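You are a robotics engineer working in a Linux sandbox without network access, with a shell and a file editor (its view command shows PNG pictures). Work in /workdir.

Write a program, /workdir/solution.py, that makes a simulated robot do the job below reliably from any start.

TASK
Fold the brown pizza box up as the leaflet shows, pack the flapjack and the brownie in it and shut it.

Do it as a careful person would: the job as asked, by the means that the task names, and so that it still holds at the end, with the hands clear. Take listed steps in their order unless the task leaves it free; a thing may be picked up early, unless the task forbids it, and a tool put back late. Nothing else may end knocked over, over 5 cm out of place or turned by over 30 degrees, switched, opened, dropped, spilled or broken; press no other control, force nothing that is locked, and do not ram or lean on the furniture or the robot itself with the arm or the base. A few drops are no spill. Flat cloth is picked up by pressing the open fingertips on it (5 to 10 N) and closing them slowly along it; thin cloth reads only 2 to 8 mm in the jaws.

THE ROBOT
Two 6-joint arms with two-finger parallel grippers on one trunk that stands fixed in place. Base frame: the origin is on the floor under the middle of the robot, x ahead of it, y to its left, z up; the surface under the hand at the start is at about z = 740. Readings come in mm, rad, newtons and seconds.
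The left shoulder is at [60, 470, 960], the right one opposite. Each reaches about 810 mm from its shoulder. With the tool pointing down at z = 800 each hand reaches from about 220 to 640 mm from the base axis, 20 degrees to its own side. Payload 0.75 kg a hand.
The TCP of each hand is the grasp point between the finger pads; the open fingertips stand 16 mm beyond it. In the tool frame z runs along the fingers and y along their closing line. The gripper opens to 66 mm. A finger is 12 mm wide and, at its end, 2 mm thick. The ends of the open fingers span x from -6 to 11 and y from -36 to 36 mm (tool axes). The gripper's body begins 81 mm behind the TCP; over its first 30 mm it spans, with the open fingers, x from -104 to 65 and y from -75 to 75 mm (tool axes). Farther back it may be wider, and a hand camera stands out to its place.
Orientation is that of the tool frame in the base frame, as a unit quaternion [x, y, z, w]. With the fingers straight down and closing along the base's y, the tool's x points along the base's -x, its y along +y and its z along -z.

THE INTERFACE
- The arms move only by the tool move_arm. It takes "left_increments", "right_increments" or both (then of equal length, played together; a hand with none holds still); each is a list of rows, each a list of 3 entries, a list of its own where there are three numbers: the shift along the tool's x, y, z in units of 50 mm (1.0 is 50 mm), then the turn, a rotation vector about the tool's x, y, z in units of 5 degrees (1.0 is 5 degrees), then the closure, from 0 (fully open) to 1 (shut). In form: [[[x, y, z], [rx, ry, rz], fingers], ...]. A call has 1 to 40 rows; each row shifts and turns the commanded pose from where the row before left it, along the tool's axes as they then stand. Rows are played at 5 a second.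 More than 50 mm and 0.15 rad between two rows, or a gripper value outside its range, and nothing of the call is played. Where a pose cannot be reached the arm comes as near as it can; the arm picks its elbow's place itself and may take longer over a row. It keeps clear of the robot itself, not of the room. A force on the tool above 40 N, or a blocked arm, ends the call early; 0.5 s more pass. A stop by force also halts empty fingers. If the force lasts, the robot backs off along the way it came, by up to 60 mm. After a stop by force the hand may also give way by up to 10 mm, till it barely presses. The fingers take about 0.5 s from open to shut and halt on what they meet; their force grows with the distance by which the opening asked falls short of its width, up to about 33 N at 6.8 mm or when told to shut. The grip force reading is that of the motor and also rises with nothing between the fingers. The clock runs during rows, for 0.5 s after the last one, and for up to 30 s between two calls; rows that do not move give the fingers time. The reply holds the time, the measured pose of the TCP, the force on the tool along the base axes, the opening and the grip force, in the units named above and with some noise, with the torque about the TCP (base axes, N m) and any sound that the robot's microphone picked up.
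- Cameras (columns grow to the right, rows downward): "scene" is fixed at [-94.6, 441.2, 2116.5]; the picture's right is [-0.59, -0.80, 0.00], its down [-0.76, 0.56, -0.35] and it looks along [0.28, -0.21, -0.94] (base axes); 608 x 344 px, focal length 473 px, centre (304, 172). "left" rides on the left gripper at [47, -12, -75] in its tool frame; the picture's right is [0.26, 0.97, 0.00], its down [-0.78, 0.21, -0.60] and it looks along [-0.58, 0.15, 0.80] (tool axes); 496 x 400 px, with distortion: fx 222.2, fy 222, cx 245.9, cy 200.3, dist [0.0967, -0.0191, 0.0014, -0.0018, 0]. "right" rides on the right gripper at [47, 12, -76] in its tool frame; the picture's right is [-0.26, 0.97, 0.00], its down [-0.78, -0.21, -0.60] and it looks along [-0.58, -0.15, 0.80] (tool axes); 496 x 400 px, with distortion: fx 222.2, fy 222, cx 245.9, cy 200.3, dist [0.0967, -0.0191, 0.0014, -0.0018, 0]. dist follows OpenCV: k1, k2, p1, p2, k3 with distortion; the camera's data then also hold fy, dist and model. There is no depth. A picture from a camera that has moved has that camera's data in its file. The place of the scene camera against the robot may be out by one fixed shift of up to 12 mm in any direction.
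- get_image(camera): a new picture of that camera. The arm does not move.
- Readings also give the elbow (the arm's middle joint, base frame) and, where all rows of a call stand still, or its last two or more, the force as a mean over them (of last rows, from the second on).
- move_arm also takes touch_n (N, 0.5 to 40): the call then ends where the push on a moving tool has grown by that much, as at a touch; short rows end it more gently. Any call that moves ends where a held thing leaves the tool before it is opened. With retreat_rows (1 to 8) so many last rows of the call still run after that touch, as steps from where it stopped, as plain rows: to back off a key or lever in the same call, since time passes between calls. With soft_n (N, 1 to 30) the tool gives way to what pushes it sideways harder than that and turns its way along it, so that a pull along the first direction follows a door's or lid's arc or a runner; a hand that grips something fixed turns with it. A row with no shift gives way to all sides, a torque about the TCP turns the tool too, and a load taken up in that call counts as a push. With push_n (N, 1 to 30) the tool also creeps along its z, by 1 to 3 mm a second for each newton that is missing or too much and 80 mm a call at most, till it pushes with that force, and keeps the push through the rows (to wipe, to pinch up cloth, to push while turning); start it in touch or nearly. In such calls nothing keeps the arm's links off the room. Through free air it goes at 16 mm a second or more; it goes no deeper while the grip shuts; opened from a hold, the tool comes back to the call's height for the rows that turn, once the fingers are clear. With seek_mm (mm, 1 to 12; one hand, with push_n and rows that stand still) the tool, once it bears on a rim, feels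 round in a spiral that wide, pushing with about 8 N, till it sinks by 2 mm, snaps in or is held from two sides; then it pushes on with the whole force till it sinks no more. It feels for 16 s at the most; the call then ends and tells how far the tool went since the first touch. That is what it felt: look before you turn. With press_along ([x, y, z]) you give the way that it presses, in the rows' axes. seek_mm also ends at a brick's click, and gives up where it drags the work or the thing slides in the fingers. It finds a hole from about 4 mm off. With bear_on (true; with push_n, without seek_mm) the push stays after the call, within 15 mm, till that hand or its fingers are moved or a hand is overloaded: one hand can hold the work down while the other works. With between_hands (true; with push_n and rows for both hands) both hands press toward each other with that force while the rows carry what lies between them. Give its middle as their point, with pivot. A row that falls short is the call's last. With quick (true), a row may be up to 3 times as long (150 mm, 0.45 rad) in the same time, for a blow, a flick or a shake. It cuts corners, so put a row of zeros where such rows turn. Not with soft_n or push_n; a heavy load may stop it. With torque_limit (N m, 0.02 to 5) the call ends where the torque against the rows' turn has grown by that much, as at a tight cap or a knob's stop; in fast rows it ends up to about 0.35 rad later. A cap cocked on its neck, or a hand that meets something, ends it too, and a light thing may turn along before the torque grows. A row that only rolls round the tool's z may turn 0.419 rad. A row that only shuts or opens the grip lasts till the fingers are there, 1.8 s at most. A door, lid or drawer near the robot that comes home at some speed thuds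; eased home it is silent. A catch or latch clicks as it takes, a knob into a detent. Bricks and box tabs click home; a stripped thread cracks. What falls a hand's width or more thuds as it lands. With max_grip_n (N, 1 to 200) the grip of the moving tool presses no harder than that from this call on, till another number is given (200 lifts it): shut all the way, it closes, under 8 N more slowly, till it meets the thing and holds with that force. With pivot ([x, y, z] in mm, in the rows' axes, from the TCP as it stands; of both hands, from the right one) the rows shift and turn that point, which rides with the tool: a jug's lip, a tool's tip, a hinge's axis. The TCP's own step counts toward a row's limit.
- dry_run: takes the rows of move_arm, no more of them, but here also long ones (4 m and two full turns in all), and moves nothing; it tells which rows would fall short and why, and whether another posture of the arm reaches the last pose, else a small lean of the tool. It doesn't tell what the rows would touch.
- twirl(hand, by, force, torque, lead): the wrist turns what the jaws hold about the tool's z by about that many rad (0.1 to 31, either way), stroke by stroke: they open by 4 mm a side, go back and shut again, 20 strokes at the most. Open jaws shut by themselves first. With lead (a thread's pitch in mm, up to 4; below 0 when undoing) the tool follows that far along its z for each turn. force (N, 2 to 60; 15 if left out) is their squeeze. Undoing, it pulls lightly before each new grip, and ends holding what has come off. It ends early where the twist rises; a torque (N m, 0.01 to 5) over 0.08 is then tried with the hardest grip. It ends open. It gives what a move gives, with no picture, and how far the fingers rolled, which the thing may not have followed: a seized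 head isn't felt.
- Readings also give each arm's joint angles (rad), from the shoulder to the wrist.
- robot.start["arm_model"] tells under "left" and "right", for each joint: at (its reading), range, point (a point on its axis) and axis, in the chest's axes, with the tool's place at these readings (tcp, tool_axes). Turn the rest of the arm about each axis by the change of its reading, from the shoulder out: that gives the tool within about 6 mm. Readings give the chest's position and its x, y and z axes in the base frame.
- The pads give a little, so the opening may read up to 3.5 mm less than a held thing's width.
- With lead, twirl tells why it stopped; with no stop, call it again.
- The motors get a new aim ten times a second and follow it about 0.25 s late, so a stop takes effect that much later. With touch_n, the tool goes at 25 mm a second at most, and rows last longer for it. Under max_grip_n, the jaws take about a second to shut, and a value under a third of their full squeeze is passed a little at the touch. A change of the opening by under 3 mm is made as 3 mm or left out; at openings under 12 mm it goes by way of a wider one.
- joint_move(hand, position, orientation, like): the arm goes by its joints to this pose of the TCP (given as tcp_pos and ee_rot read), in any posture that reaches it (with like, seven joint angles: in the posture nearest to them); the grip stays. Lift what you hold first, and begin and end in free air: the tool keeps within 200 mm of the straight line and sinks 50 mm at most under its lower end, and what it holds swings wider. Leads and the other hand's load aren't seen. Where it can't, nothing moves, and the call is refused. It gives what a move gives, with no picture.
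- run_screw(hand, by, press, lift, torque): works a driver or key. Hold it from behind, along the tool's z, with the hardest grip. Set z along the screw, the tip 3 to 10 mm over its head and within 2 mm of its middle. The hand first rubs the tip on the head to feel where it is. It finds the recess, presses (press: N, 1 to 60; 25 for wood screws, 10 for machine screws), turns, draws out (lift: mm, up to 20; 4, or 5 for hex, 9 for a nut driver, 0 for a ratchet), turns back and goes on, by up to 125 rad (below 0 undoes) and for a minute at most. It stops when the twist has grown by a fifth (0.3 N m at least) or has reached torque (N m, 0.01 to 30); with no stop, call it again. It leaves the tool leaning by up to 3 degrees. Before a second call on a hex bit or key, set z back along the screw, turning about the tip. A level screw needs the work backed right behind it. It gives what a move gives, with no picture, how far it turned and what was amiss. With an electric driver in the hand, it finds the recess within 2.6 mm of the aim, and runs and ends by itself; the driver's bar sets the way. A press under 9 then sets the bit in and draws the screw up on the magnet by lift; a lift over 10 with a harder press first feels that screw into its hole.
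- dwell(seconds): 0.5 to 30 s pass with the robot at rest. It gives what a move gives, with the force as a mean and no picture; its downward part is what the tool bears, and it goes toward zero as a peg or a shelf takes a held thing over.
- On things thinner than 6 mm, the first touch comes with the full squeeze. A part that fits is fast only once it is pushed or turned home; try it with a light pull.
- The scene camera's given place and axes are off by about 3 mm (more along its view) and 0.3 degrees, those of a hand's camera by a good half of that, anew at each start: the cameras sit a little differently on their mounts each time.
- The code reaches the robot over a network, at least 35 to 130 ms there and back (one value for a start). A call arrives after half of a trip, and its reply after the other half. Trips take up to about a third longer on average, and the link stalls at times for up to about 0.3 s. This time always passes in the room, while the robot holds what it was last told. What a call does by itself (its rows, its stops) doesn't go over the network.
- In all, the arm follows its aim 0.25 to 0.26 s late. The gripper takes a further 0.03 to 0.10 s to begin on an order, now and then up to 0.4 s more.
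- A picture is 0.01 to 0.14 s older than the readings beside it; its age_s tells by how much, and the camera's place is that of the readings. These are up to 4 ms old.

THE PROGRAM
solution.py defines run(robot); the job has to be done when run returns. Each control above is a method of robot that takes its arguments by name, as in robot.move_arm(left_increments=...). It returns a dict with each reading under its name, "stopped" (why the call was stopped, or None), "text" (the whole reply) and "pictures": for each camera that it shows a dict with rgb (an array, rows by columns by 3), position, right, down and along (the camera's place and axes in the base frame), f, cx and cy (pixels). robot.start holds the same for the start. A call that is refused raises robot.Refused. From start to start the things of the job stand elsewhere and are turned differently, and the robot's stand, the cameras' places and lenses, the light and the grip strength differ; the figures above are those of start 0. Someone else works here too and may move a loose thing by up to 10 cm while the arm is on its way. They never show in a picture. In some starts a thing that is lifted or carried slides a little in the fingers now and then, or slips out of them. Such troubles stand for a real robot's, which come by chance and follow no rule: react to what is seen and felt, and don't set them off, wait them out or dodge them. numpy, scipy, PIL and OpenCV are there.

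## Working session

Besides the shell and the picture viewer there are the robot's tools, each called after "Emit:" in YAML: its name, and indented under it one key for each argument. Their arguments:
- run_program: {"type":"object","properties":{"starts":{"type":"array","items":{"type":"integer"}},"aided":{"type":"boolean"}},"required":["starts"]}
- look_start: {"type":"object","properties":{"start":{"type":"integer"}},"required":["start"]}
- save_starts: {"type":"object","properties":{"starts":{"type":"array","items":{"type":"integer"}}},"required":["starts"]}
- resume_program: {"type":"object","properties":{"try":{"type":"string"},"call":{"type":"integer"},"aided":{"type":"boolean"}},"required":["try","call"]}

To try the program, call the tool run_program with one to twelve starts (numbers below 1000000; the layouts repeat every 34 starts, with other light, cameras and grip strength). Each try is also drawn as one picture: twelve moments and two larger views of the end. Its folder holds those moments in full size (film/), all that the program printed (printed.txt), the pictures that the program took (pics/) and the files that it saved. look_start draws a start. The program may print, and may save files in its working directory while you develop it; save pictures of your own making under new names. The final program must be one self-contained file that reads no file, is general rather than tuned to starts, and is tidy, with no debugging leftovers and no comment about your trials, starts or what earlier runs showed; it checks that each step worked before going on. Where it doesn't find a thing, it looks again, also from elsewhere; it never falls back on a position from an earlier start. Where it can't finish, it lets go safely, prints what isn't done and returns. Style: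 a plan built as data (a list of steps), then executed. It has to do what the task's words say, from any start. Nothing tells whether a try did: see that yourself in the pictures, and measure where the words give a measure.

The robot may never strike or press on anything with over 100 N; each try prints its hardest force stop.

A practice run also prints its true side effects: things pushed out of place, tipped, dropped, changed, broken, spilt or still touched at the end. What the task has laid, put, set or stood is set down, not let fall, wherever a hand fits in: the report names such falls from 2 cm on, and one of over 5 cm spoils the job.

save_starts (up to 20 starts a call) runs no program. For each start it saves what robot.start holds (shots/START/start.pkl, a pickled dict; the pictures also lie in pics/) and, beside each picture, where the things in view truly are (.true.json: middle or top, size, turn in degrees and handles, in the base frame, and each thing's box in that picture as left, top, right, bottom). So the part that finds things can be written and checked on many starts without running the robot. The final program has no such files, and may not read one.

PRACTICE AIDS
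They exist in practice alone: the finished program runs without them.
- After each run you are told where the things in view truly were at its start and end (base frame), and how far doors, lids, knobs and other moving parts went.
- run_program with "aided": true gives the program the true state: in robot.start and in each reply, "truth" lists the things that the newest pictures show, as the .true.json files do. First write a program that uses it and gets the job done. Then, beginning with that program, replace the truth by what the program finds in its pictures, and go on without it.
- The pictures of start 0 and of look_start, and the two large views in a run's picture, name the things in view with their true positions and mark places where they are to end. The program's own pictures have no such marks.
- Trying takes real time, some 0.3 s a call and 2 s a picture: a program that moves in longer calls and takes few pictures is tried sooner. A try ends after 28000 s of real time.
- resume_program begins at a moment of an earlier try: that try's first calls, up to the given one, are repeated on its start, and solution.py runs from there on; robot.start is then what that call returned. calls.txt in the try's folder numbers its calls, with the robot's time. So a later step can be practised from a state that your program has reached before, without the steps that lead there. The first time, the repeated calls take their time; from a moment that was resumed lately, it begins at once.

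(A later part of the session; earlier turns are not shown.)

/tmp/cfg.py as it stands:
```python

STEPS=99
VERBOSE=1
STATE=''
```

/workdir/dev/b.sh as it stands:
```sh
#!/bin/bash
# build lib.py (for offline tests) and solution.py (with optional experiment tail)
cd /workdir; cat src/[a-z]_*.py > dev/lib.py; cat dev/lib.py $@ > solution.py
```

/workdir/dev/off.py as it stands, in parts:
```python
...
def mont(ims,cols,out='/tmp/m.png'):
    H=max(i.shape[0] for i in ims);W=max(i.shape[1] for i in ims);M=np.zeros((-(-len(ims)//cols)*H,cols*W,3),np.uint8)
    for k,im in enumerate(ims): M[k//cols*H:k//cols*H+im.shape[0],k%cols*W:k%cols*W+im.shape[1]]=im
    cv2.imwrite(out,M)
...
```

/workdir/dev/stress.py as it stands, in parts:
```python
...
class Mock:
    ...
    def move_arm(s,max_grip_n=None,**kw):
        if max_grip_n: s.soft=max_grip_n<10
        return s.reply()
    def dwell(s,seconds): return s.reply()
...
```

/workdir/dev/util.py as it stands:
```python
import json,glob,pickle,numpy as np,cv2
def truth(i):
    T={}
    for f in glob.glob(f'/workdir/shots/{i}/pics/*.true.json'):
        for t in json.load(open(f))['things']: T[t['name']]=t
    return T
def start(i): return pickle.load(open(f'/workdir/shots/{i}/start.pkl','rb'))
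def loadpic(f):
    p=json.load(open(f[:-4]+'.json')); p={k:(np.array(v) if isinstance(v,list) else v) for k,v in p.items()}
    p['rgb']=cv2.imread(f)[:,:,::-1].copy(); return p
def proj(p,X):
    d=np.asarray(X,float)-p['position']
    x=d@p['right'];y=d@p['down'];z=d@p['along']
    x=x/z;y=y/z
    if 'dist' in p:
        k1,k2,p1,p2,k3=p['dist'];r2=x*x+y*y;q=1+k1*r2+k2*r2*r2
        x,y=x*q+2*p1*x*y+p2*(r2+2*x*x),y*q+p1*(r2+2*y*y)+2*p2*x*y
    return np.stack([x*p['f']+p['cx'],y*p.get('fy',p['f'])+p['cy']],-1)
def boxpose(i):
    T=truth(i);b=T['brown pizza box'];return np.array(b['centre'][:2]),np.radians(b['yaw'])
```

```bash
cd /workdir && ls runs/084_start133 runs/084_start133/pics | head -40; wc -l runs/084_start133/calls.txt; tail -130 runs/084_start133/calls.txt | cut -c1-200
```

```text
runs/084_start133:
calls.txt
film
film.png
pics
printed.txt
solution.py

runs/084_start133/pics:
000_left.json
000_left.png
000_right.json
000_right.png
000_scene.json
000_scene.png
003_scene.json
003_scene.png
005_left.json
005_left.png
008_left.json
008_left.png
010_left.json
010_left.png
013_left.json
013_left.png
017_left.json
017_left.png
020_left.json
020_left.png
024_right.json
024_right.png
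027_right.json
027_right.png
029_right.json
029_right.png
032_right.json
032_right.png
034_right.json
034_right.png
037_right.json
538 runs/084_start133/calls.txt
409 1141.4 s move_arm
410 1148.4 s move_arm
411 1149.7 s move_arm
412 1151.9 s move_arm
413 1159.2 s move_arm
414 1162.5 s move_arm
415 1162.7 s get_image
416 1165.9 s move_arm
417 1169.4 s move_arm
418 1169.5 s get_image
419 1172.8 s move_arm
420 1175.7 s move_arm
421 1175.9 s get_image
422 1178.8 s move_arm
423 1179.2 s get_image
424 1182.1 s move_arm
425 1182.3 s get_image
426 1185.1 s move_arm
427 1194.2 s move_arm
428 1194.3 s get_image
429 1195.6 s move_arm
430 1195.8 s get_image
431 1197.2 s move_arm
432 1204.3 s move_arm
433 1205.5 s move_arm
434 1207.8 s move_arm
435 1215.1 s move_arm
436 1218.4 s move_arm
437 1218.5 s get_image
438 1222.0 s move_arm
439 1225.5 s move_arm
440 1225.6 s get_image
441 1228.9 s move_arm
442 1231.9 s move_arm
443 1232.0 s get_image
444 1234.9 s move_arm
445 1235.3 s get_image
446 1238.3 s move_arm
447 1238.5 s get_image
448 1241.2 s move_arm
449 1250.4 s move_arm
450 1250.5 s get_image
451 1251.8 s move_arm
452 1251.9 s get_image
453 1253.4 s move_arm
454 1260.5 s move_arm
455 1262.5 s move_arm
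456 1264.8 s move_arm
457 1272.1 s move_arm
458 1275.4 s move_arm
459 1275.6 s get_image
460 1278.8 s move_arm
461 1282.3 s move_arm
462 1282.4 s get_image
463 1285.7 s move_arm
464 1288.7 s move_arm
465 1288.8 s get_image
466 1291.7 s move_arm
467 1292.1 s get_image
468 1295.1 s move_arm
469 1295.2 s get_image
470 1298.1 s move_arm
471 1307.2 s move_arm
472 1307.3 s get_image
473 1308.6 s move_arm
474 1308.8 s get_image
475 1310.3 s move_arm
476 1315.5 s move_arm
477 1317.3 s move_arm
478 1325.3 s move_arm
479 1327.3 s move_arm
480 1329.2 s move_arm
481 1331.0 s move_arm
482 1333.1 s move_arm
483 1336.3 s move_arm
484 1339.7 s move_arm
485 1339.8 s get_image
486 1343.1 s move_arm
487 1346.6 s move_arm
488 1346.7 s get_image
489 1350.0 s move_arm
490 1360.0 s move_arm
491 1360.1 s get_image
492 1361.4 s move_arm
493 1361.5 s get_image
494 1363.0 s move_arm
495 1366.5 s move_arm
496 1368.3 s move_arm
497 1376.9 s move_arm
498 1384.3 s move_arm
499 1386.4 s move_arm
500 1388.0 s move_arm
501 1389.9 s move_arm
502 1391.9 s move_arm
503 1399.6 s move_arm
504 1403.0 s move_arm
505 1403.1 s get_image
506 1406.4 s move_arm
507 1409.9 s move_arm
508 1410.0 s get_image
509 1413.3 s move_arm
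510 1418.0 s move_arm
511 1418.2 s get_image
512 1421.2 s move_arm
513 1428.0 s move_arm
514 1435.6 s move_arm
515 1440.2 s dwell
516 1443.0 s move_arm
517 1446.0 s move_arm
518 1450.5 s move_arm
519 1450.6 s get_image
520 1450.8 s get_image
521 1453.1 s move_arm
522 1456.4 s move_arm
523 1458.0 s move_arm
524 1461.1 s move_arm
525 1462.5 s move_arm
526 1471.2 s dwell
527 1473.0 s move_arm
528 1474.9 s move_arm
529 1476.1 s move_arm
530 1478.4 s move_arm
531 1481.8 s move_arm
532 1484.5 s move_arm
533 1487.8 s move_arm
534 1488.0 s get_image
535 1491.2 s move_arm
536 1494.2 s move_arm
537 1494.3 s get_image
538 1496.8 s move_arm
```

```bash
cd /workdir && ls runs/084_start133/pics/*.png | tail -48 | xargs -n1 basename | tr '\n' ' '; cat dev/off.py | head -120
```

```text
379_right.png 380_right.png 393_left.png 396_left.png 402_right.png 405_right.png 410_left.png 411_left.png 423_left.png 426_left.png 433_left.png 436_right.png 441_left.png 451_left.png 454_left.png 456_left.png 463_left.png 466_left.png 469_left.png 471_scene.png 473_left.png 476_left.png 478_left.png 485_left.png 488_left.png 491_left.png 493_scene.png 495_left.png 498_left.png 500_left.png 507_left.png 510_left.png 513_left.png 515_scene.png 517_left.png 520_left.png 522_left.png 533_left.png 536_left.png 539_left.png 542_left.png 554_left.png 557_left.png 560_right.png 569_right.png 570_right.png 584_left.png 587_left.png """offline helpers"""
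import sys,time,pickle,glob,json;sys.path.insert(0,'/workdir/dev')
import util,flatfit
from lib import *
np.set_printoptions(precision=1,suppress=True,linewidth=200)
class R: pass
def true_place(i): return place_of(flatfit.true_box(list(util.truth(i%34).values())))
def mkbars(places):
    bars=[Bar(k) for k in TINTS]
    for b,p in zip(bars,places): b.state[:3]=p;b.lost=False
    return bars
def oldbar(v,k):
    t=Bar(list(TINTS)[k]);vars(t).update({k:x for k,x in v.items() if k!='shape'});return t
def load(run):
    r=R();r.start=pickle.load(open(run+'/start.pkl','rb'));rig=Rig(r);arms={a.name:a for a in rig.arms}
    return rig,[View(p,arms.get(n)) for p,n,q in pickle.load(open(run+'/views.pkl','rb'))]
def overlay(view,shape,state,pose=None,s=1):
    pose=view.pose if pose is None else pose
    im=cv2.resize(view.rgb.astype(np.uint8)[:,:,::-1],None,fx=s,fy=s,interpolation=cv2.INTER_CUBIC)
    pts,owner,out,tg=match_outline(view,shape,state,pose,3)
    u=view.project(apply(shape.parts(state)[owner],pts[:,None])[:,0],pose)
    for p,t in zip(u,tg):
        ok=np.isfinite(t[0]) and norm(t-p)<1.3
        cv2.circle(im,(int((p[0]+.5)*s),int((p[1]+.5)*s)),1 if s>1 else 0,(0,255,0) if ok else (0,0,255),-1)
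    return im
def mont(ims,cols,out='/tmp/m.png'):
    H=max(i.shape[0] for i in ims);W=max(i.shape[1] for i in ims);M=np.zeros((-(-len(ims)//cols)*H,cols*W,3),np.uint8)
    for k,im in enumerate(ims): M[k//cols*H:k//cols*H+im.shape[0],k%cols*W:k%cols*W+im.shape[1]]=im
    cv2.imwrite(out,M)
def loadcal(run):
    rig,views=load(run);c,p=pickle.load(open(run+'/cal.pkl','rb'))
    for a,(o,cam,s) in zip(rig.arms,c): a.offset,a.camera,a.seat=o,cam,s
    rig.room.box=Thing(BOX,p);return rig,views
RUNS=sorted(r[:-8] for r in glob.glob('runs/04[56]_start*/cal.pkl'))
def loadroom(run):
    rig,views=loadcal(run);l,e,b,bars=pickle.load(open(run+'/room.pkl','rb'));rig.room.leaflet=l;rig.room.bars=mkbars(bars);return rig,views
def truthrig(i):
    r=R();r.start=util.start(i);rig=Rig(r);l,b,bars=pickle.load(open('/workdir/dev/rooms.pkl','rb'))[i]
    rig.room.leaflet=l;rig.room.box=Thing(BOX,b);rig.room.bars=mkbars(bars)
    for a in rig.arms: a.q=a.goal=rig.home(a);a.tip=a.forward(a.q)
    return rig
def loadstate(run,k):
    d=pickle.load(open(sorted(glob.glob(f'/workdir/runs/{run}*'),key=len)[0]+f'/state{k}.pkl','rb'))
    def thing(v):
        t=Thing(BOX if v['shape'] else BAR,(0,0,0));vars(t).update({k:x for k,x in v.items() if k!='shape'});return t
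    rig=Rig.__new__(Rig);rig.heard,rig.arms,rig.doubts='',[],[]
    for v in d['arms']:
        a=Arm.__new__(Arm);a.balks=[];vars(a).update(v);rig.arms.append(a)
    rig.room=Room([a.shoulder for a in rig.arms]);rig.room.leaflet=d['leaflet'];rig.room.box=thing(d['box'])
    bars=[oldbar(b,k) for k,b in enumerate(d['bars'])];rig.room.bars=bars[:d.get('loose',2)]
    return rig,make_plan(*([Bar('flapjack'),Bar('brownie')]+bars)[-2:])[-d['left']:]
def pic(run,n,rig):
    f=glob.glob(f'/workdir/runs/{run}*/pics/{n:03d}_*.png')[0];name=f[:-4].split('_')[-1]
    return View(util.loadpic(f),{a.name:a for a in rig.arms}.get(name))
def drawmap(rig,boxes=(),pts=(),s=.42):
    "top view: x up, y left"
    im=np.full((int(1000*s),int(1500*s),3),255,np.uint8)
    def px(p): p=np.atleast_2d(p);return np.round(np.c_[(900-p[:,1])*s,(950-p[:,0])*s]).astype(np.int32)
    def poly(T,P,c,fill=False):
        q=px(apply(T,with_column(np.array(P,float),0)))
        cv2.fillPoly(im,[q],c) if fill else cv2.polylines(im,[q],True,c,1)
    L=rig.room.leaflet;poly(L,[(-450,-650),(250,-650),(250,650),(-450,650)],(225,225,225),1);poly(L,[(0,-210),(190,-210),(190,210),(0,210)],(200,120,0),1)
    poly(np.eye(4),[(175,-900),(175,900)],(0,0,0))
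    for a in rig.arms: cv2.circle(im,tuple(map(int,px(a.shoulder)[0])),int(600*s),(150,150,150),1)
    for p,c in pts:
        for q in px(p): cv2.circle(im,tuple(map(int,q)),1,c,-1)
    for k,(st,c) in enumerate(list(boxes)+[(rig.room.box.state,(0,90,160))]):
        for part,pan in zip(BOX.parts(st),BOX.panels.values()): poly(part,pan.outline,c)
    for b in rig.room.bars: poly(b.pose,BAR.panels['bar'].outline,(0,0,200),1)
    return im
def mockstate(i,k):
    import shutil,os;os.makedirs('/workdir/runs/m',exist_ok=True);shutil.copy(f'/tmp/mock/{i}/state{k}.pkl','/workdir/runs/m/');r=loadstate('m',k);shutil.rmtree('/workdir/runs/m');return r
def picfile(run,call):
    d=sorted(glob.glob(f'/workdir/runs/{run}*'),key=len)[0];calls=[int(l.split()[0]) for l in open(d+'/calls.txt') if 'get_image' in l]
    files=sorted(glob.glob(d+'/pics/*.png'),key=lambda f:int(f.split('/')[-1].split('_')[0]))
    return files[-(len(calls)-calls.index(call))]
def picc(run,call,rig):
    f=picfile(run,call);return View(util.loadpic(f),{a.name:a for a in rig.arms}.get(f[:-4].split('_')[-1]))
```

```bash
cd /workdir && cat > /tmp/a.py <<'E'
import cv2,numpy as np
from off import mont
d='runs/084_start133/pics/'
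ims=[cv2.imread(d+f+'.png') for f in ['451_left','454_left','456_left','473_left','476_left','478_left','495_left','498_left','500_left','517_left','520_left','522_left']]
mont(ims,3)
E
./py /tmp/a.py
```

```text
(no output)
```

View /tmp/m.png

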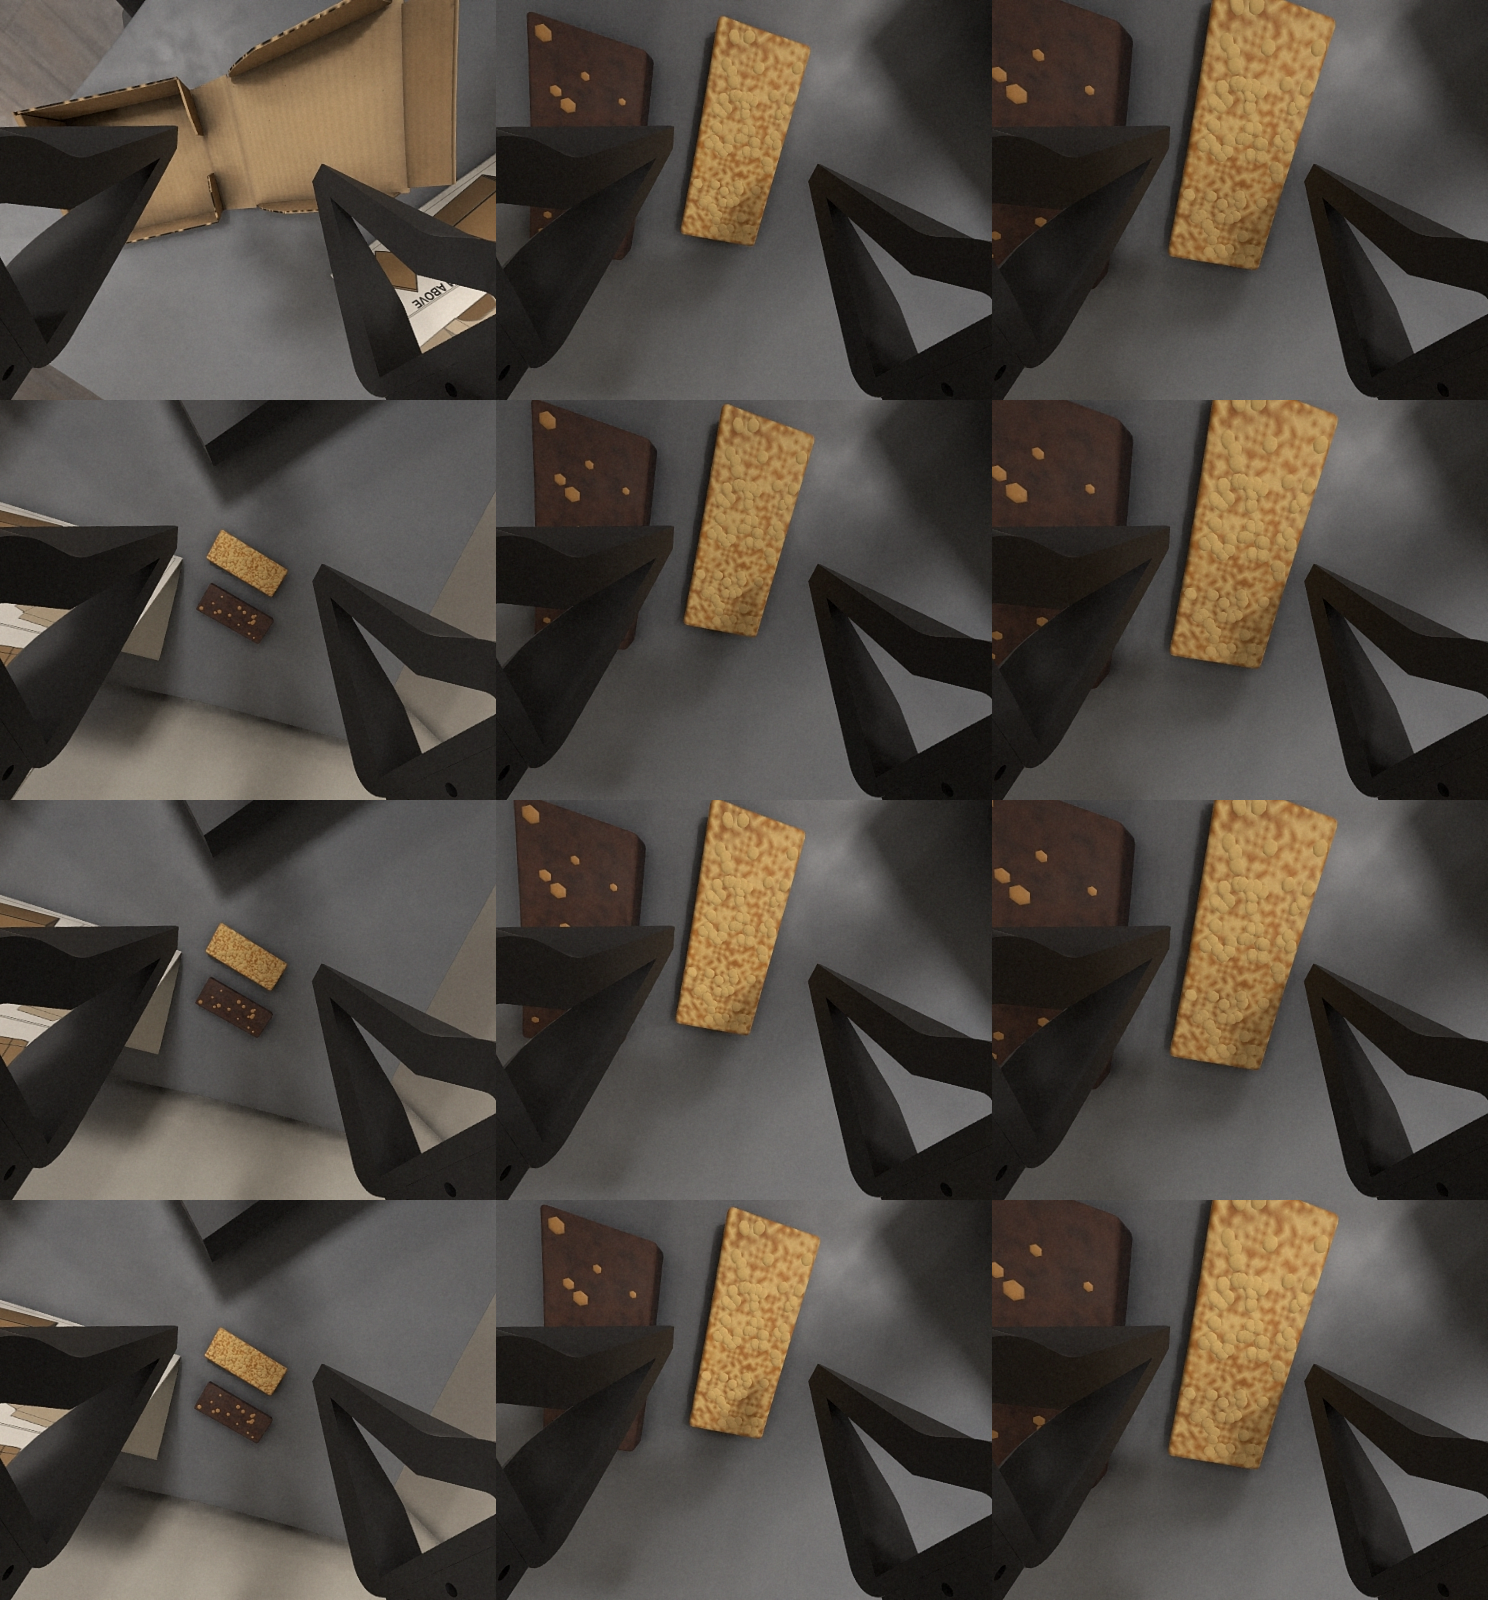

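```bash
cd /workdir && cat > solution.py <<'E'
def run(robot):
    print(robot.start['text'][:1500])
    def show(r, tag):
        print(tag, r['time_s'], r['left_tcp_pos'], r['left_wrist_force'], r['left_grip_width'], r['left_grasp_force'], r['stopped'])
    show(robot.dwell(seconds=2), 'dwell')
    for k in range(6):
        show(robot.move_arm(left_increments=[[[0, 0, -1 / 50], [0, 0, 0], 1.0]] + [[[0, 0, 0], [0, 0, 0], 1.0]] * 3, max_grip_n=4), 'up')
E
```

```text
(no output)
```

Emit:
resume_program:
  try: "084_start133"
  call: 432
  aided: true

```text
start 133: the program ran to its end; ended at 1216 s after 7 calls; force stops 0; side effects: bake flapjack is still touched; picture: runs/085_start133/film.png
truly, at the start (base frame, mm): brown pizza box middle [324.0, 270.0, 741.0], turned 69.0 degrees; flapjack middle [518.0, 56.0, 748.0], turned 14.0 degrees; brownie middle [611.0, 117.0, 748.0], turned -174.0 degrees; brown pizza box right side middle [365.0, 378.0, 741.0], turned to -0.0 degrees (shut 90.0, open 0.0); brown pizza box right front ear middle [475.0, 336.0, 741.0], turned to -0.0 degrees (shut 90.0, open 0.0); brown pizza box left front ear middle [393.0, 121.0, 741.0], turned to -0.0 degrees (shut 90.0, open 0.0); leaflet middle [505.0, 596.0, 873.0], turned -46.0 degrees; brown pizza box front wall middle [437.0, 227.0, 741.0], turned to -0.0 degrees (shut 90.0, open 0.0); brown pizza box right back ear middle [255.0, 419.0, 741.0], turned to 0.0 degrees (shut 90.0, open 0.0); brown pizza box wall top middle [466.0, 216.0, 741.0], turned to -0.0 degrees (shut 90.0, open 0.0); brown pizza box left side middle [283.0, 162.0, 741.0], turned to 0.0 degrees (shut 90.0, open 0.0); brown pizza box inner wall middle [496.0, 205.0, 741.0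], turned to -0.0 degrees (shut 90.0, open 0.0); brown pizza box back wall middle [212.0, 313.0, 741.0], turned to -0.0 degrees (shut 90.0, open 0.0); brown pizza box left back ear middle [173.0, 204.0, 741.0], turned to 0.0 degrees (shut 90.0, open 0.0)
truly, at the end (base frame, mm): brown pizza box middle [408.0, 95.0, 741.0], turned 14.0 degrees; flapjack middle [202.0, 739.0, 749.0], turned 29.0 degrees; brown pizza box inside top [407.0, 97.0, 743.0], turned 14.0 degrees; brownie middle [263.0, 805.0, 748.0], turned -150.0 degrees; leaflet middle [505.0, 596.0, 873.0], turned -46.0 degrees; brown pizza box lid flap middle [339.0, 381.0, 875.0], turned to 62.2 degrees (shut 90.0, open 0.0)
truly, parts that move: brown pizza box right side turns from 90 (shut) to 0 (open) degrees: -0 at the start, -0 to 156.8 on the way, 90.7 at the end; brown pizza box right front ear turns from 90 (shut) to 0 (open) degrees: -0 at the start, -64.7 to 149.4 on the way, 89.6 at the end; brown pizza box left front ear turns from 90 (shut) to 0 (open) degrees: -0 at the start, -42.1 to 150.6 on the way, 89.6 at the end; brown pizza box front wall turns from 90 (shut) to 0 (open) degrees: -0 at the start, -2.8 to 90.5 on the way, 89.6 at the end; brown pizza box right back ear turns from 90 (shut) to 0 (open) degrees: 0 at the start, -64.7 to 150.3 on the way, 88.9 at the end; brown pizza box wall top turns from 90 (shut) to 0 (open) degrees: -0 at the start, -0.2 to 98.2 on the way, 80.2 at the end; brown pizza box left side turns from 90 (shut) to 0 (open) degrees: 0 at the start, 0 to 150.3 on the way, 89.6 at the end; brown pizza box inner wall turns from 90 (shut) to 0 (open) degrees: -0 at the start, -0 to 100.3 on the way, 99 at the end
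time_s: 1204.3
left_tcp_pos: [192.0, 750.4, 756.5]
left_ee_rot: [0.853, -0.496, 0.138, 0.086]
left_wrist_force: [-3.4, -0.7, 9.7]
left_mean force: [-2.55, -0.51, 10.53]
left_wrist_torque: [-0.19, 0.22, -0.04]
left_grip_width: 61.7
left_grasp_force: 2.7
left_joint angles: [-1.278, 0.48, 0.0, 2.094, 0.312, 0.829, 0.569]
left_elbow: [115.0, 653.1, 1199.0]
right_tcp_pos: [358.7, -412.6, 1183.9]
right_ee_rot: [-0.073, 0.968, 0.036, 0.238]
right_wrist_force: [-0.3, 0.2, -0.8]
right_mean force: [0.25, 0.14, 0.08]
right_wrist_torque: [-0.05, 0.02, -0.02]
right_grip_width: 0.0
right_grasp_force: 19.2
right_joint angles: [0.175, -0.429, 0.0, 1.649, 0.023, 1.436, 0.028]
right_elbow: [-9.9, -482.0, 1257.9]
left joints allow a turn about the tool's z of: [3.491, -2.443]
chest position: [-0.3, -0.2, 960.0]
chest axes: [[1.0, 0.0, 0.0001], [0.0, 1.0, 0.0003], [-0.0001, -0.0003, 1.0]]
dwell 1206.9 [191.7, 750.1, 756.5] [-2.7, -0.5, 8.6] 58.9 2.8 None
up 1208.3 [191.7, 750.0, 756.6] [-3.4, -1.8, 7.5] 58.6 3.0 None
up 1210.3 [192.8, 750.2, 756.9] [-1.6, -1.0, 3.2] 50.5 4.4 None
up 1211.7 [192.8, 750.1, 756.9] [-1.0, -1.0, 1.2] 50.2 3.7 None
up 1213.2 [192.9, 749.7, 757.1] [-0.9, -1.1, -0.1] 50.2 3.5 None
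up 1214.6 [193.0, 749.3, 757.5] [-1.1, -1.0, -1.8] 50.2 3.6 None
up 1216.1 [192.8, 748.8, 757.7] [-0.2, 0.0, -1.0] 50.2 4.0 None
```

```bash
cd /workdir; grep -l "held thing left" runs/*/printed.txt | while read f; do echo "$f: $(grep 'held thing left' $f | cut -c1-170 | head -3)"; done; cat dev/go.py; cat dev/tail.py; cat dev/ends.py
```

```text
runs/027_start12/printed.txt: STOPPED stopped in row 5 (right hand): the held thing left the tool; the commanded pose is now the measured one
TEXT 322.2 stopped in row 5 (right hand): the held thing left the tool; the commanded pose is now the measured one
runs/029_start12/printed.txt: STOPPED stopped in row 1 (right hand): the held thing left the tool; the commanded pose is now the measured one
runs/053_start12/printed.txt: roll the inner wall over and lock it: stopped: stopped in row 4 (right hand): the held thing left the tool; the commanded pose is now the measured one
runs/053_start24/printed.txt: roll the inner wall over and lock it: stopped: stopped in row 4 (right hand): the held thing left the tool; the commanded pose is now the measured one
runs/069_start38/printed.txt: fold up the right wall: stopped in row 26 (left hand): the held thing left the tool; the commanded pose is now the measured one
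runs/070_start41/printed.txt: fold up the right wall: stopped in row 4 (left hand): the held thing left the tool; the commanded pose is now the measured one
runs/077_start50/printed.txt: fold up the right wall: stopped in row 3 (right hand): the held thing left the tool; the commanded pose is now the measured one
runs/077_start52/printed.txt: pack the brownie: stopped in row 5 (left hand): the held thing left the tool; the commanded pose is now the measured one
runs/077_start55/printed.txt: pack the flapjack: stopped in row 5 (left hand): the held thing left the tool; the commanded pose is now the measured one
runs/077_start56/printed.txt: fold up the right wall: stopped in row 5 (right hand): the held thing left the tool; the commanded pose is now the measured one
runs/077_start59/printed.txt: pack the brownie: stopped in row 5 (left hand): the held thing left the tool; the commanded pose is now the measured one
runs/077_start60/printed.txt: fold up the right wall: stopped in row 5 (right hand): the held thing left the tool; the commanded pose is now the measured one
runs/077_start61/printed.txt: pack the brownie: stopped in row 5 (left hand): the held thing left the tool; the commanded pose is now the measured one
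runs/078_start81/printed.txt: pack the brownie: stopped in row 6 (left hand): the held thing left the tool; the commanded pose is now the measured one
pack the brownie: stopped in row 19 (left hand): the held thing left the tool; the commanded pose is now the measured one
runs/081_start27/printed.txt: fold up the right wall: stopped in row 5 (left hand): the held thing left the tool; the commanded pose is now the measured one
runs/083_start115/printed.txt: fold up the right wall: stopped in row 6 (left hand): the held thing left the tool; the commanded pose is now the measured one
runs/084_start128/printed.txt: pack the brownie: stopped in row 6 (right hand): the held thing left the tool; the commanded pose is now the measured one
runs/084_start130/printed.txt: fold up the right wall: stopped in row 6 (left hand): the held thing left the tool; the commanded pose is now the measured one
runs/084_start135/printed.txt: pack the brownie: stopped in row 6 (right hand): the held thing left the tool; the commanded pose is now the measured one
runs/084_start136/printed.txt: fold up the right wall: stopped in row 36 (left hand): the held thing left the tool; the commanded pose is now the measured one
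"""go.py [steps] [verbose] [run_dir step] : build a development solution.py"""
import sys,subprocess,base64,pickle,glob
steps=int(sys.argv[1]) if len(sys.argv)>1 else 99
verbose=int(sys.argv[2]) if len(sys.argv)>2 else 1
state=''
if len(sys.argv)>4:
    d=sorted(glob.glob(f'/workdir/runs/{sys.argv[3]}*'),key=len)[0];raw=open(f'{d}/state{sys.argv[4]}.pkl','rb').read();state=base64.b64encode(raw).decode()
    print('resume',d.split('/')[-1],'call',pickle.loads(raw)['calls'])
extra=open(sys.argv[5]).read() if len(sys.argv)>5 else ''
open('/tmp/cfg.py','w').write(f'\nSTEPS={steps}\nVERBOSE={verbose}\nSTATE={state!r}\n'+extra)
subprocess.run(['/workdir/dev/b.sh','dev/tail.py','/tmp/cfg.py'])


# ======================================================== development only
import pickle, base64, time, traceback, io
np.set_printoptions(precision=0, suppress=True, linewidth=200)
LOG = open('log.txt', 'w')
REF = {'': (0, 0), 'right side': (86.5, 0), 'left side': (-86.5, 0), 'back wall': (0, 91.5), 'front wall': (0, -91.5)}
SHORT = {'right side': 'RS', 'left side': 'LS', 'right back ear': 'rb', 'left back ear': 'lb', 'right front ear': 'rf', 'left front ear': 'lf', 'front wall': 'FW', 'wall top': 'WT', 'inner wall': 'IW', 'back wall': 'BW', 'lid': 'LID', 'lid flap': 'FL', 'right lid wing': 'rw', 'left lid wing': 'lw'}
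MINE = {'right wall': 'RS', 'left wall': 'LS', 'flap': 'FL', 'right wing': 'rw', 'left wing': 'lw'}
class Proxy:
    def __init__(s, robot, calls=0):
        s.robot, s.calls, s.last, s.start, s.truth, s.old = robot, calls, robot.start, robot.start, None, {}
        s.known, s.place, s.said = [], np.full(3, np.nan), []
    def __getattr__(s, name):
        def call(**kw):
            s.calls += 1
            reply = getattr(s.robot, name)(**kw)
            s.last = {**s.last, **reply}
            if reply.get('truth'):
                s.truth = reply['truth']; place = true_place_now()
                if np.isfinite(place).all(): s.place = place
                s.truth = list({x['name']: x for x in s.known + reply['truth']}.values()); s.known = s.truth
            if reply.get('stopped'): log('  STOPPED', reply['stopped'])
            for line in reply.get('text', '').splitlines():
                if not line.startswith(('time', 'left_', 'right_', 'chest', 'stopped in', 'left joints allow', 'right joints allow')) and name != 'get_image' and line.strip() and line not in s.said: log('  >', line[:200]); s.said += [line] * ('heard' not in line)
            return reply
        return call
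P = None
def log(*a): print(f"[{P.calls} {P.last['time_s']:.0f}s]", *a, file=LOG, flush=True)
def true_place(): return P.place
def true_place_now():
    t = {x['name'][16:]: x for x in P.truth or [] if x['name'].startswith('brown pizza box')}
    A = np.array([REF[k] for k in REF if k in t]); B = np.array([t[k].get('pivot', t[k]['centre'])[:2] for k in REF if k in t])
    if len(A) < 2: return np.full(3, np.nan)
    a = A - A.mean(0); b = B - B.mean(0); ang = atan((a[:, 0] * b[:, 1] - a[:, 1] * b[:, 0]).sum(), (a * b).sum())
    return np.r_[B.mean(0) - turn('z', ang)[:2, :2] @ A.mean(0), ang]
def true_angles():
    t = {x['name'][16:]: x for x in P.truth or [] if x['name'].startswith('brown pizza box')}
    return {SHORT[k]: t[k]['now'] for k in SHORT if k in t}
def changes():
    now = true_angles(); now.update(zip(('x', 'y', 'yaw'), true_place()))
    for x in P.truth or []:
        if x['name'] in ('flapjack', 'brownie'): now.update({x['name'][0] + k: v for k, v in zip(('x', 'y', 'z', 'yaw', 'tilt'), [*x['centre'], x['yaw'], x['tilt']])})
        if x['name'] == 'brown pizza box': now['tilt'] = x['tilt']
    out = {k: v for k, v in now.items() if abs(v - P.old.get(k, 0)) > 1.5}
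    P.old.update(out)
    return ' '.join(f'{k}={v:.0f}' for k, v in out.items())
def belief(rig):
    b = rig.room.box; t = true_angles(); mine = {MINE.get(k) or SHORT.get(k): v for k, v in b.angles.items()}
    if not t: return f'{b.state[:3]} ' + ' '.join(f'{k}={v:.0f}' for k, v in mine.items() if k and abs(v) > 3)
    return f'err {b.state[:3] - true_place()} ' + ' '.join(f'{k}:{mine[k]:.0f}/{v:.0f}' for k, v in t.items() if abs(mine[k] - v) > 2.5)
def wrap_fn(owner, name, before=None, after=None):
    f = getattr(owner, name) if owner else globals()[name]
    def g(*a, **k):
        if before: before(*a, **k)
        try: r = f(*a, **k)
        except Trouble as t:
            if not getattr(t, 'logged', 0): log(f'  TROUBLE in {name}: {t}', changes()); t.logged = 1
            raise
        if after: after(r, *a, **k)
        return r
    setattr(owner, name, g) if owner else globals().__setitem__(name, g)
def force(arm): return np.array(P.last[arm.name + '_wrist_force'])
def after_play(r, h, beat, *a, **k):
    if VERBOSE: log(f'   {h.arm.name[0]} {beat} lag{h.lag} F{h.frame[:3, :3].T @ force(h.arm)} w{h.arm.width:.0f}', f'H{a[0].lag} {h.frame[:3, :3].T @ force(a[0].arm)}' if a and beat in ('flick', 'tuck', 'roll') else '', changes())
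wrap_fn(Hand, 'play', after=after_play)
wrap_fn(Hand, 'come')
wrap_fn(Hand, 'hold_down', after=lambda r, h, *a, **k: VERBOSE and log(f'   held F{force(h.arm)} load{h.arm.load}', changes()))
wrap_fn(Crease, 'finger', after=lambda r, s, h: VERBOSE and log(f'    finger {np.array(r)} F{force(h.arm)}', changes()))
wrap_fn(Rig, 'confirm', after=lambda r, rig, arm, thing: VERBOSE and log(f'   {arm.name[0]} confirm', belief(rig) if thing.shape is BOX else thing.state[:3], changes()))
wrap_fn(Rig, 'withdraw')
def before_sync(a):
    if hasattr(a, 'sent'):
        v = to_vector(inv(a.sent) @ a.command(a.q, lean=a.lean))
        if norm(v[:3]) > 9: log('   sync', a.name, v)
wrap_fn(Arm, 'sync', before=before_sync)
wrap_fn(None, 'inspect', after=lambda r, rig, *a, **k: log('  inspect', belief(rig), '|', changes()))
wrap_fn(None, 'seek_bar', after=lambda r, rig, bar, *a: log('  seek_bar', bar.state[:3], changes()))
wrap_fn(None, 'seek_box', before=lambda *a: log('  seek_box'))
wrap_fn(None, 'park', after=lambda r, rig, bar, *s: log('  park at' if r else '  cannot-park', bar.state[:3], bar.handed_on, changes()))
wrap_fn(None, 'nudge', after=lambda r, rig, bar, c: r and log('  nudge to', bar.state[:3], len(c), changes()))
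wrap_fn(None, 'take_bar', after=lambda r, rig, arm, *a: log(f'  took w{arm.width} f{P.last[arm.name + "_grasp_force"]}', changes()))
wrap_fn(None, 'lay_bar', after=lambda r, rig, arm, *a: log('  laid', changes()))
wrap_fn(Slide, 'along', before=lambda s, rig, path: log('  slide', path[0], '->', path[-1]), after=lambda r, s, rig, path: log('  slid to', rig.room.box.state[:3], changes()))
wrap_fn(None, 'prepare', after=lambda c, rig, st, steps: log(f'  cast {c.arm.name} spare {c.spare:.0f} at', rig.room.box.state[:3]))
for cls in (Crease, Ear, RaiseFront, RollFront, RaiseLid, Shut, Pack): wrap_fn(cls, 'perform')
def dump(rig, plan):
    def thing(t): return dict(vars(t), shape=t.shape is BOX)
    return dict(calls=P.calls, arms=[dict(vars(a)) for a in rig.arms], leaflet=rig.room.leaflet, box=thing(rig.room.box), bars=[thing(b) for b in rig.room.bars], left=len(plan), old=P.old)
def restore(d):
    def thing(v, t): vars(t).update({k: x for k, x in v.items() if k != 'shape'}); return t
    rig = Rig.__new__(Rig); rig.robot, rig.heard, rig.arms, rig.doubts = P, '', [], []
    for v in d['arms']:
        a = Arm.__new__(Arm); a.balks = []; vars(a).update(v); rig.arms.append(a)
    rig.room = Room([a.shoulder for a in rig.arms]); rig.room.leaflet = d['leaflet']; rig.room.box = thing(d['box'], Thing(BOX, (0, 0, 0)))
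    rig.room.bars = [thing(b, Bar(b['name'])) for b in d['bars']]; P.old = d['old']
    return rig, make_plan(*([Bar('flapjack'), Bar('brownie')] + rig.room.bars)[-2:])[-d['left']:]
def run(robot):
    global P
    d = pickle.loads(base64.b64decode(STATE)) if STATE else None
    P = Proxy(robot, d['calls'] if d else 0)
    try:
        if d: rig, plan = restore(d)
        else:
            rig = Rig(P); survey(rig, [Bar(n) for n in TINTS]); plan = make_plan(*rig.room.bars)
            log('survey', belief(rig), [b.state[:3] for b in rig.room.bars], changes())
        stations = Stations(rig)
        for _ in range(STEPS):
            if not plan: log('ALL DONE'); break
            pickle.dump(dump(rig, plan), open(f'state{15 - len(plan)}.pkl', 'wb'))
            log(f'== {15 - len(plan)} {plan[0].title}')
            carry_out(rig, stations, plan); plan.pop(0)
        pickle.dump(dump(rig, plan), open(f'state{15 - len(plan)}.pkl', 'wb'))
    except Exception:
        print('FAILED', traceback.format_exc()[-700:], file=LOG, flush=True)
    P.get_image(camera='scene'); log('end', changes())
wrap_fn(None, 'check_bar', before=lambda arm: VERBOSE and log(f'    bar w{arm.width} f{P.last[arm.name + "_grasp_force"]}'))
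"""ends.py RUN: for each start, the picture with both bars packed and the last two pictures"""
import sys,glob,cv2,numpy as np,json
run=sys.argv[1];rows=[]
def score(im):
    "brownie-dark pixels and flapjack-bright pixels in the middle"
    c=im[60:300,110:390].astype(int);b,g,r=c[...,0],c[...,1],c[...,2]
    return ((r>1.25*g)&(r<110)&(r>30)).sum()
for d in sorted(glob.glob(f'/workdir/runs/{run}_start*'),key=lambda s:int(s.split('start')[-1])):
    fs=sorted([f for f in glob.glob(d+'/pics/*.png') if 'scene' not in f],key=lambda f:int(f.split('/')[-1].split('_')[0]))
    ims=[cv2.imread(f) for f in fs[-11:]]
    high=[k for k,f in enumerate(fs[-11:-3]) if json.load(open(f[:-4]+'.json'))['position'][2]>1020]
    k=max(high or [0],key=lambda k:score(ims[k])*(1+k*.1))
    t=[cv2.resize(im[20:340,68:428],(216,192),interpolation=cv2.INTER_AREA) for im in (ims[k],ims[-2],ims[-1])]
    cv2.putText(t[0],d.split('start')[-1],(4,16),0,.55,(0,255,255),2);rows.append(np.hstack(t))
if len(rows)%2: rows.append(rows[0]*0)
cv2.imwrite('/tmp/m.png',np.vstack([np.hstack(rows[k:k+2]) for k in range(0,len(rows),2)]))
```

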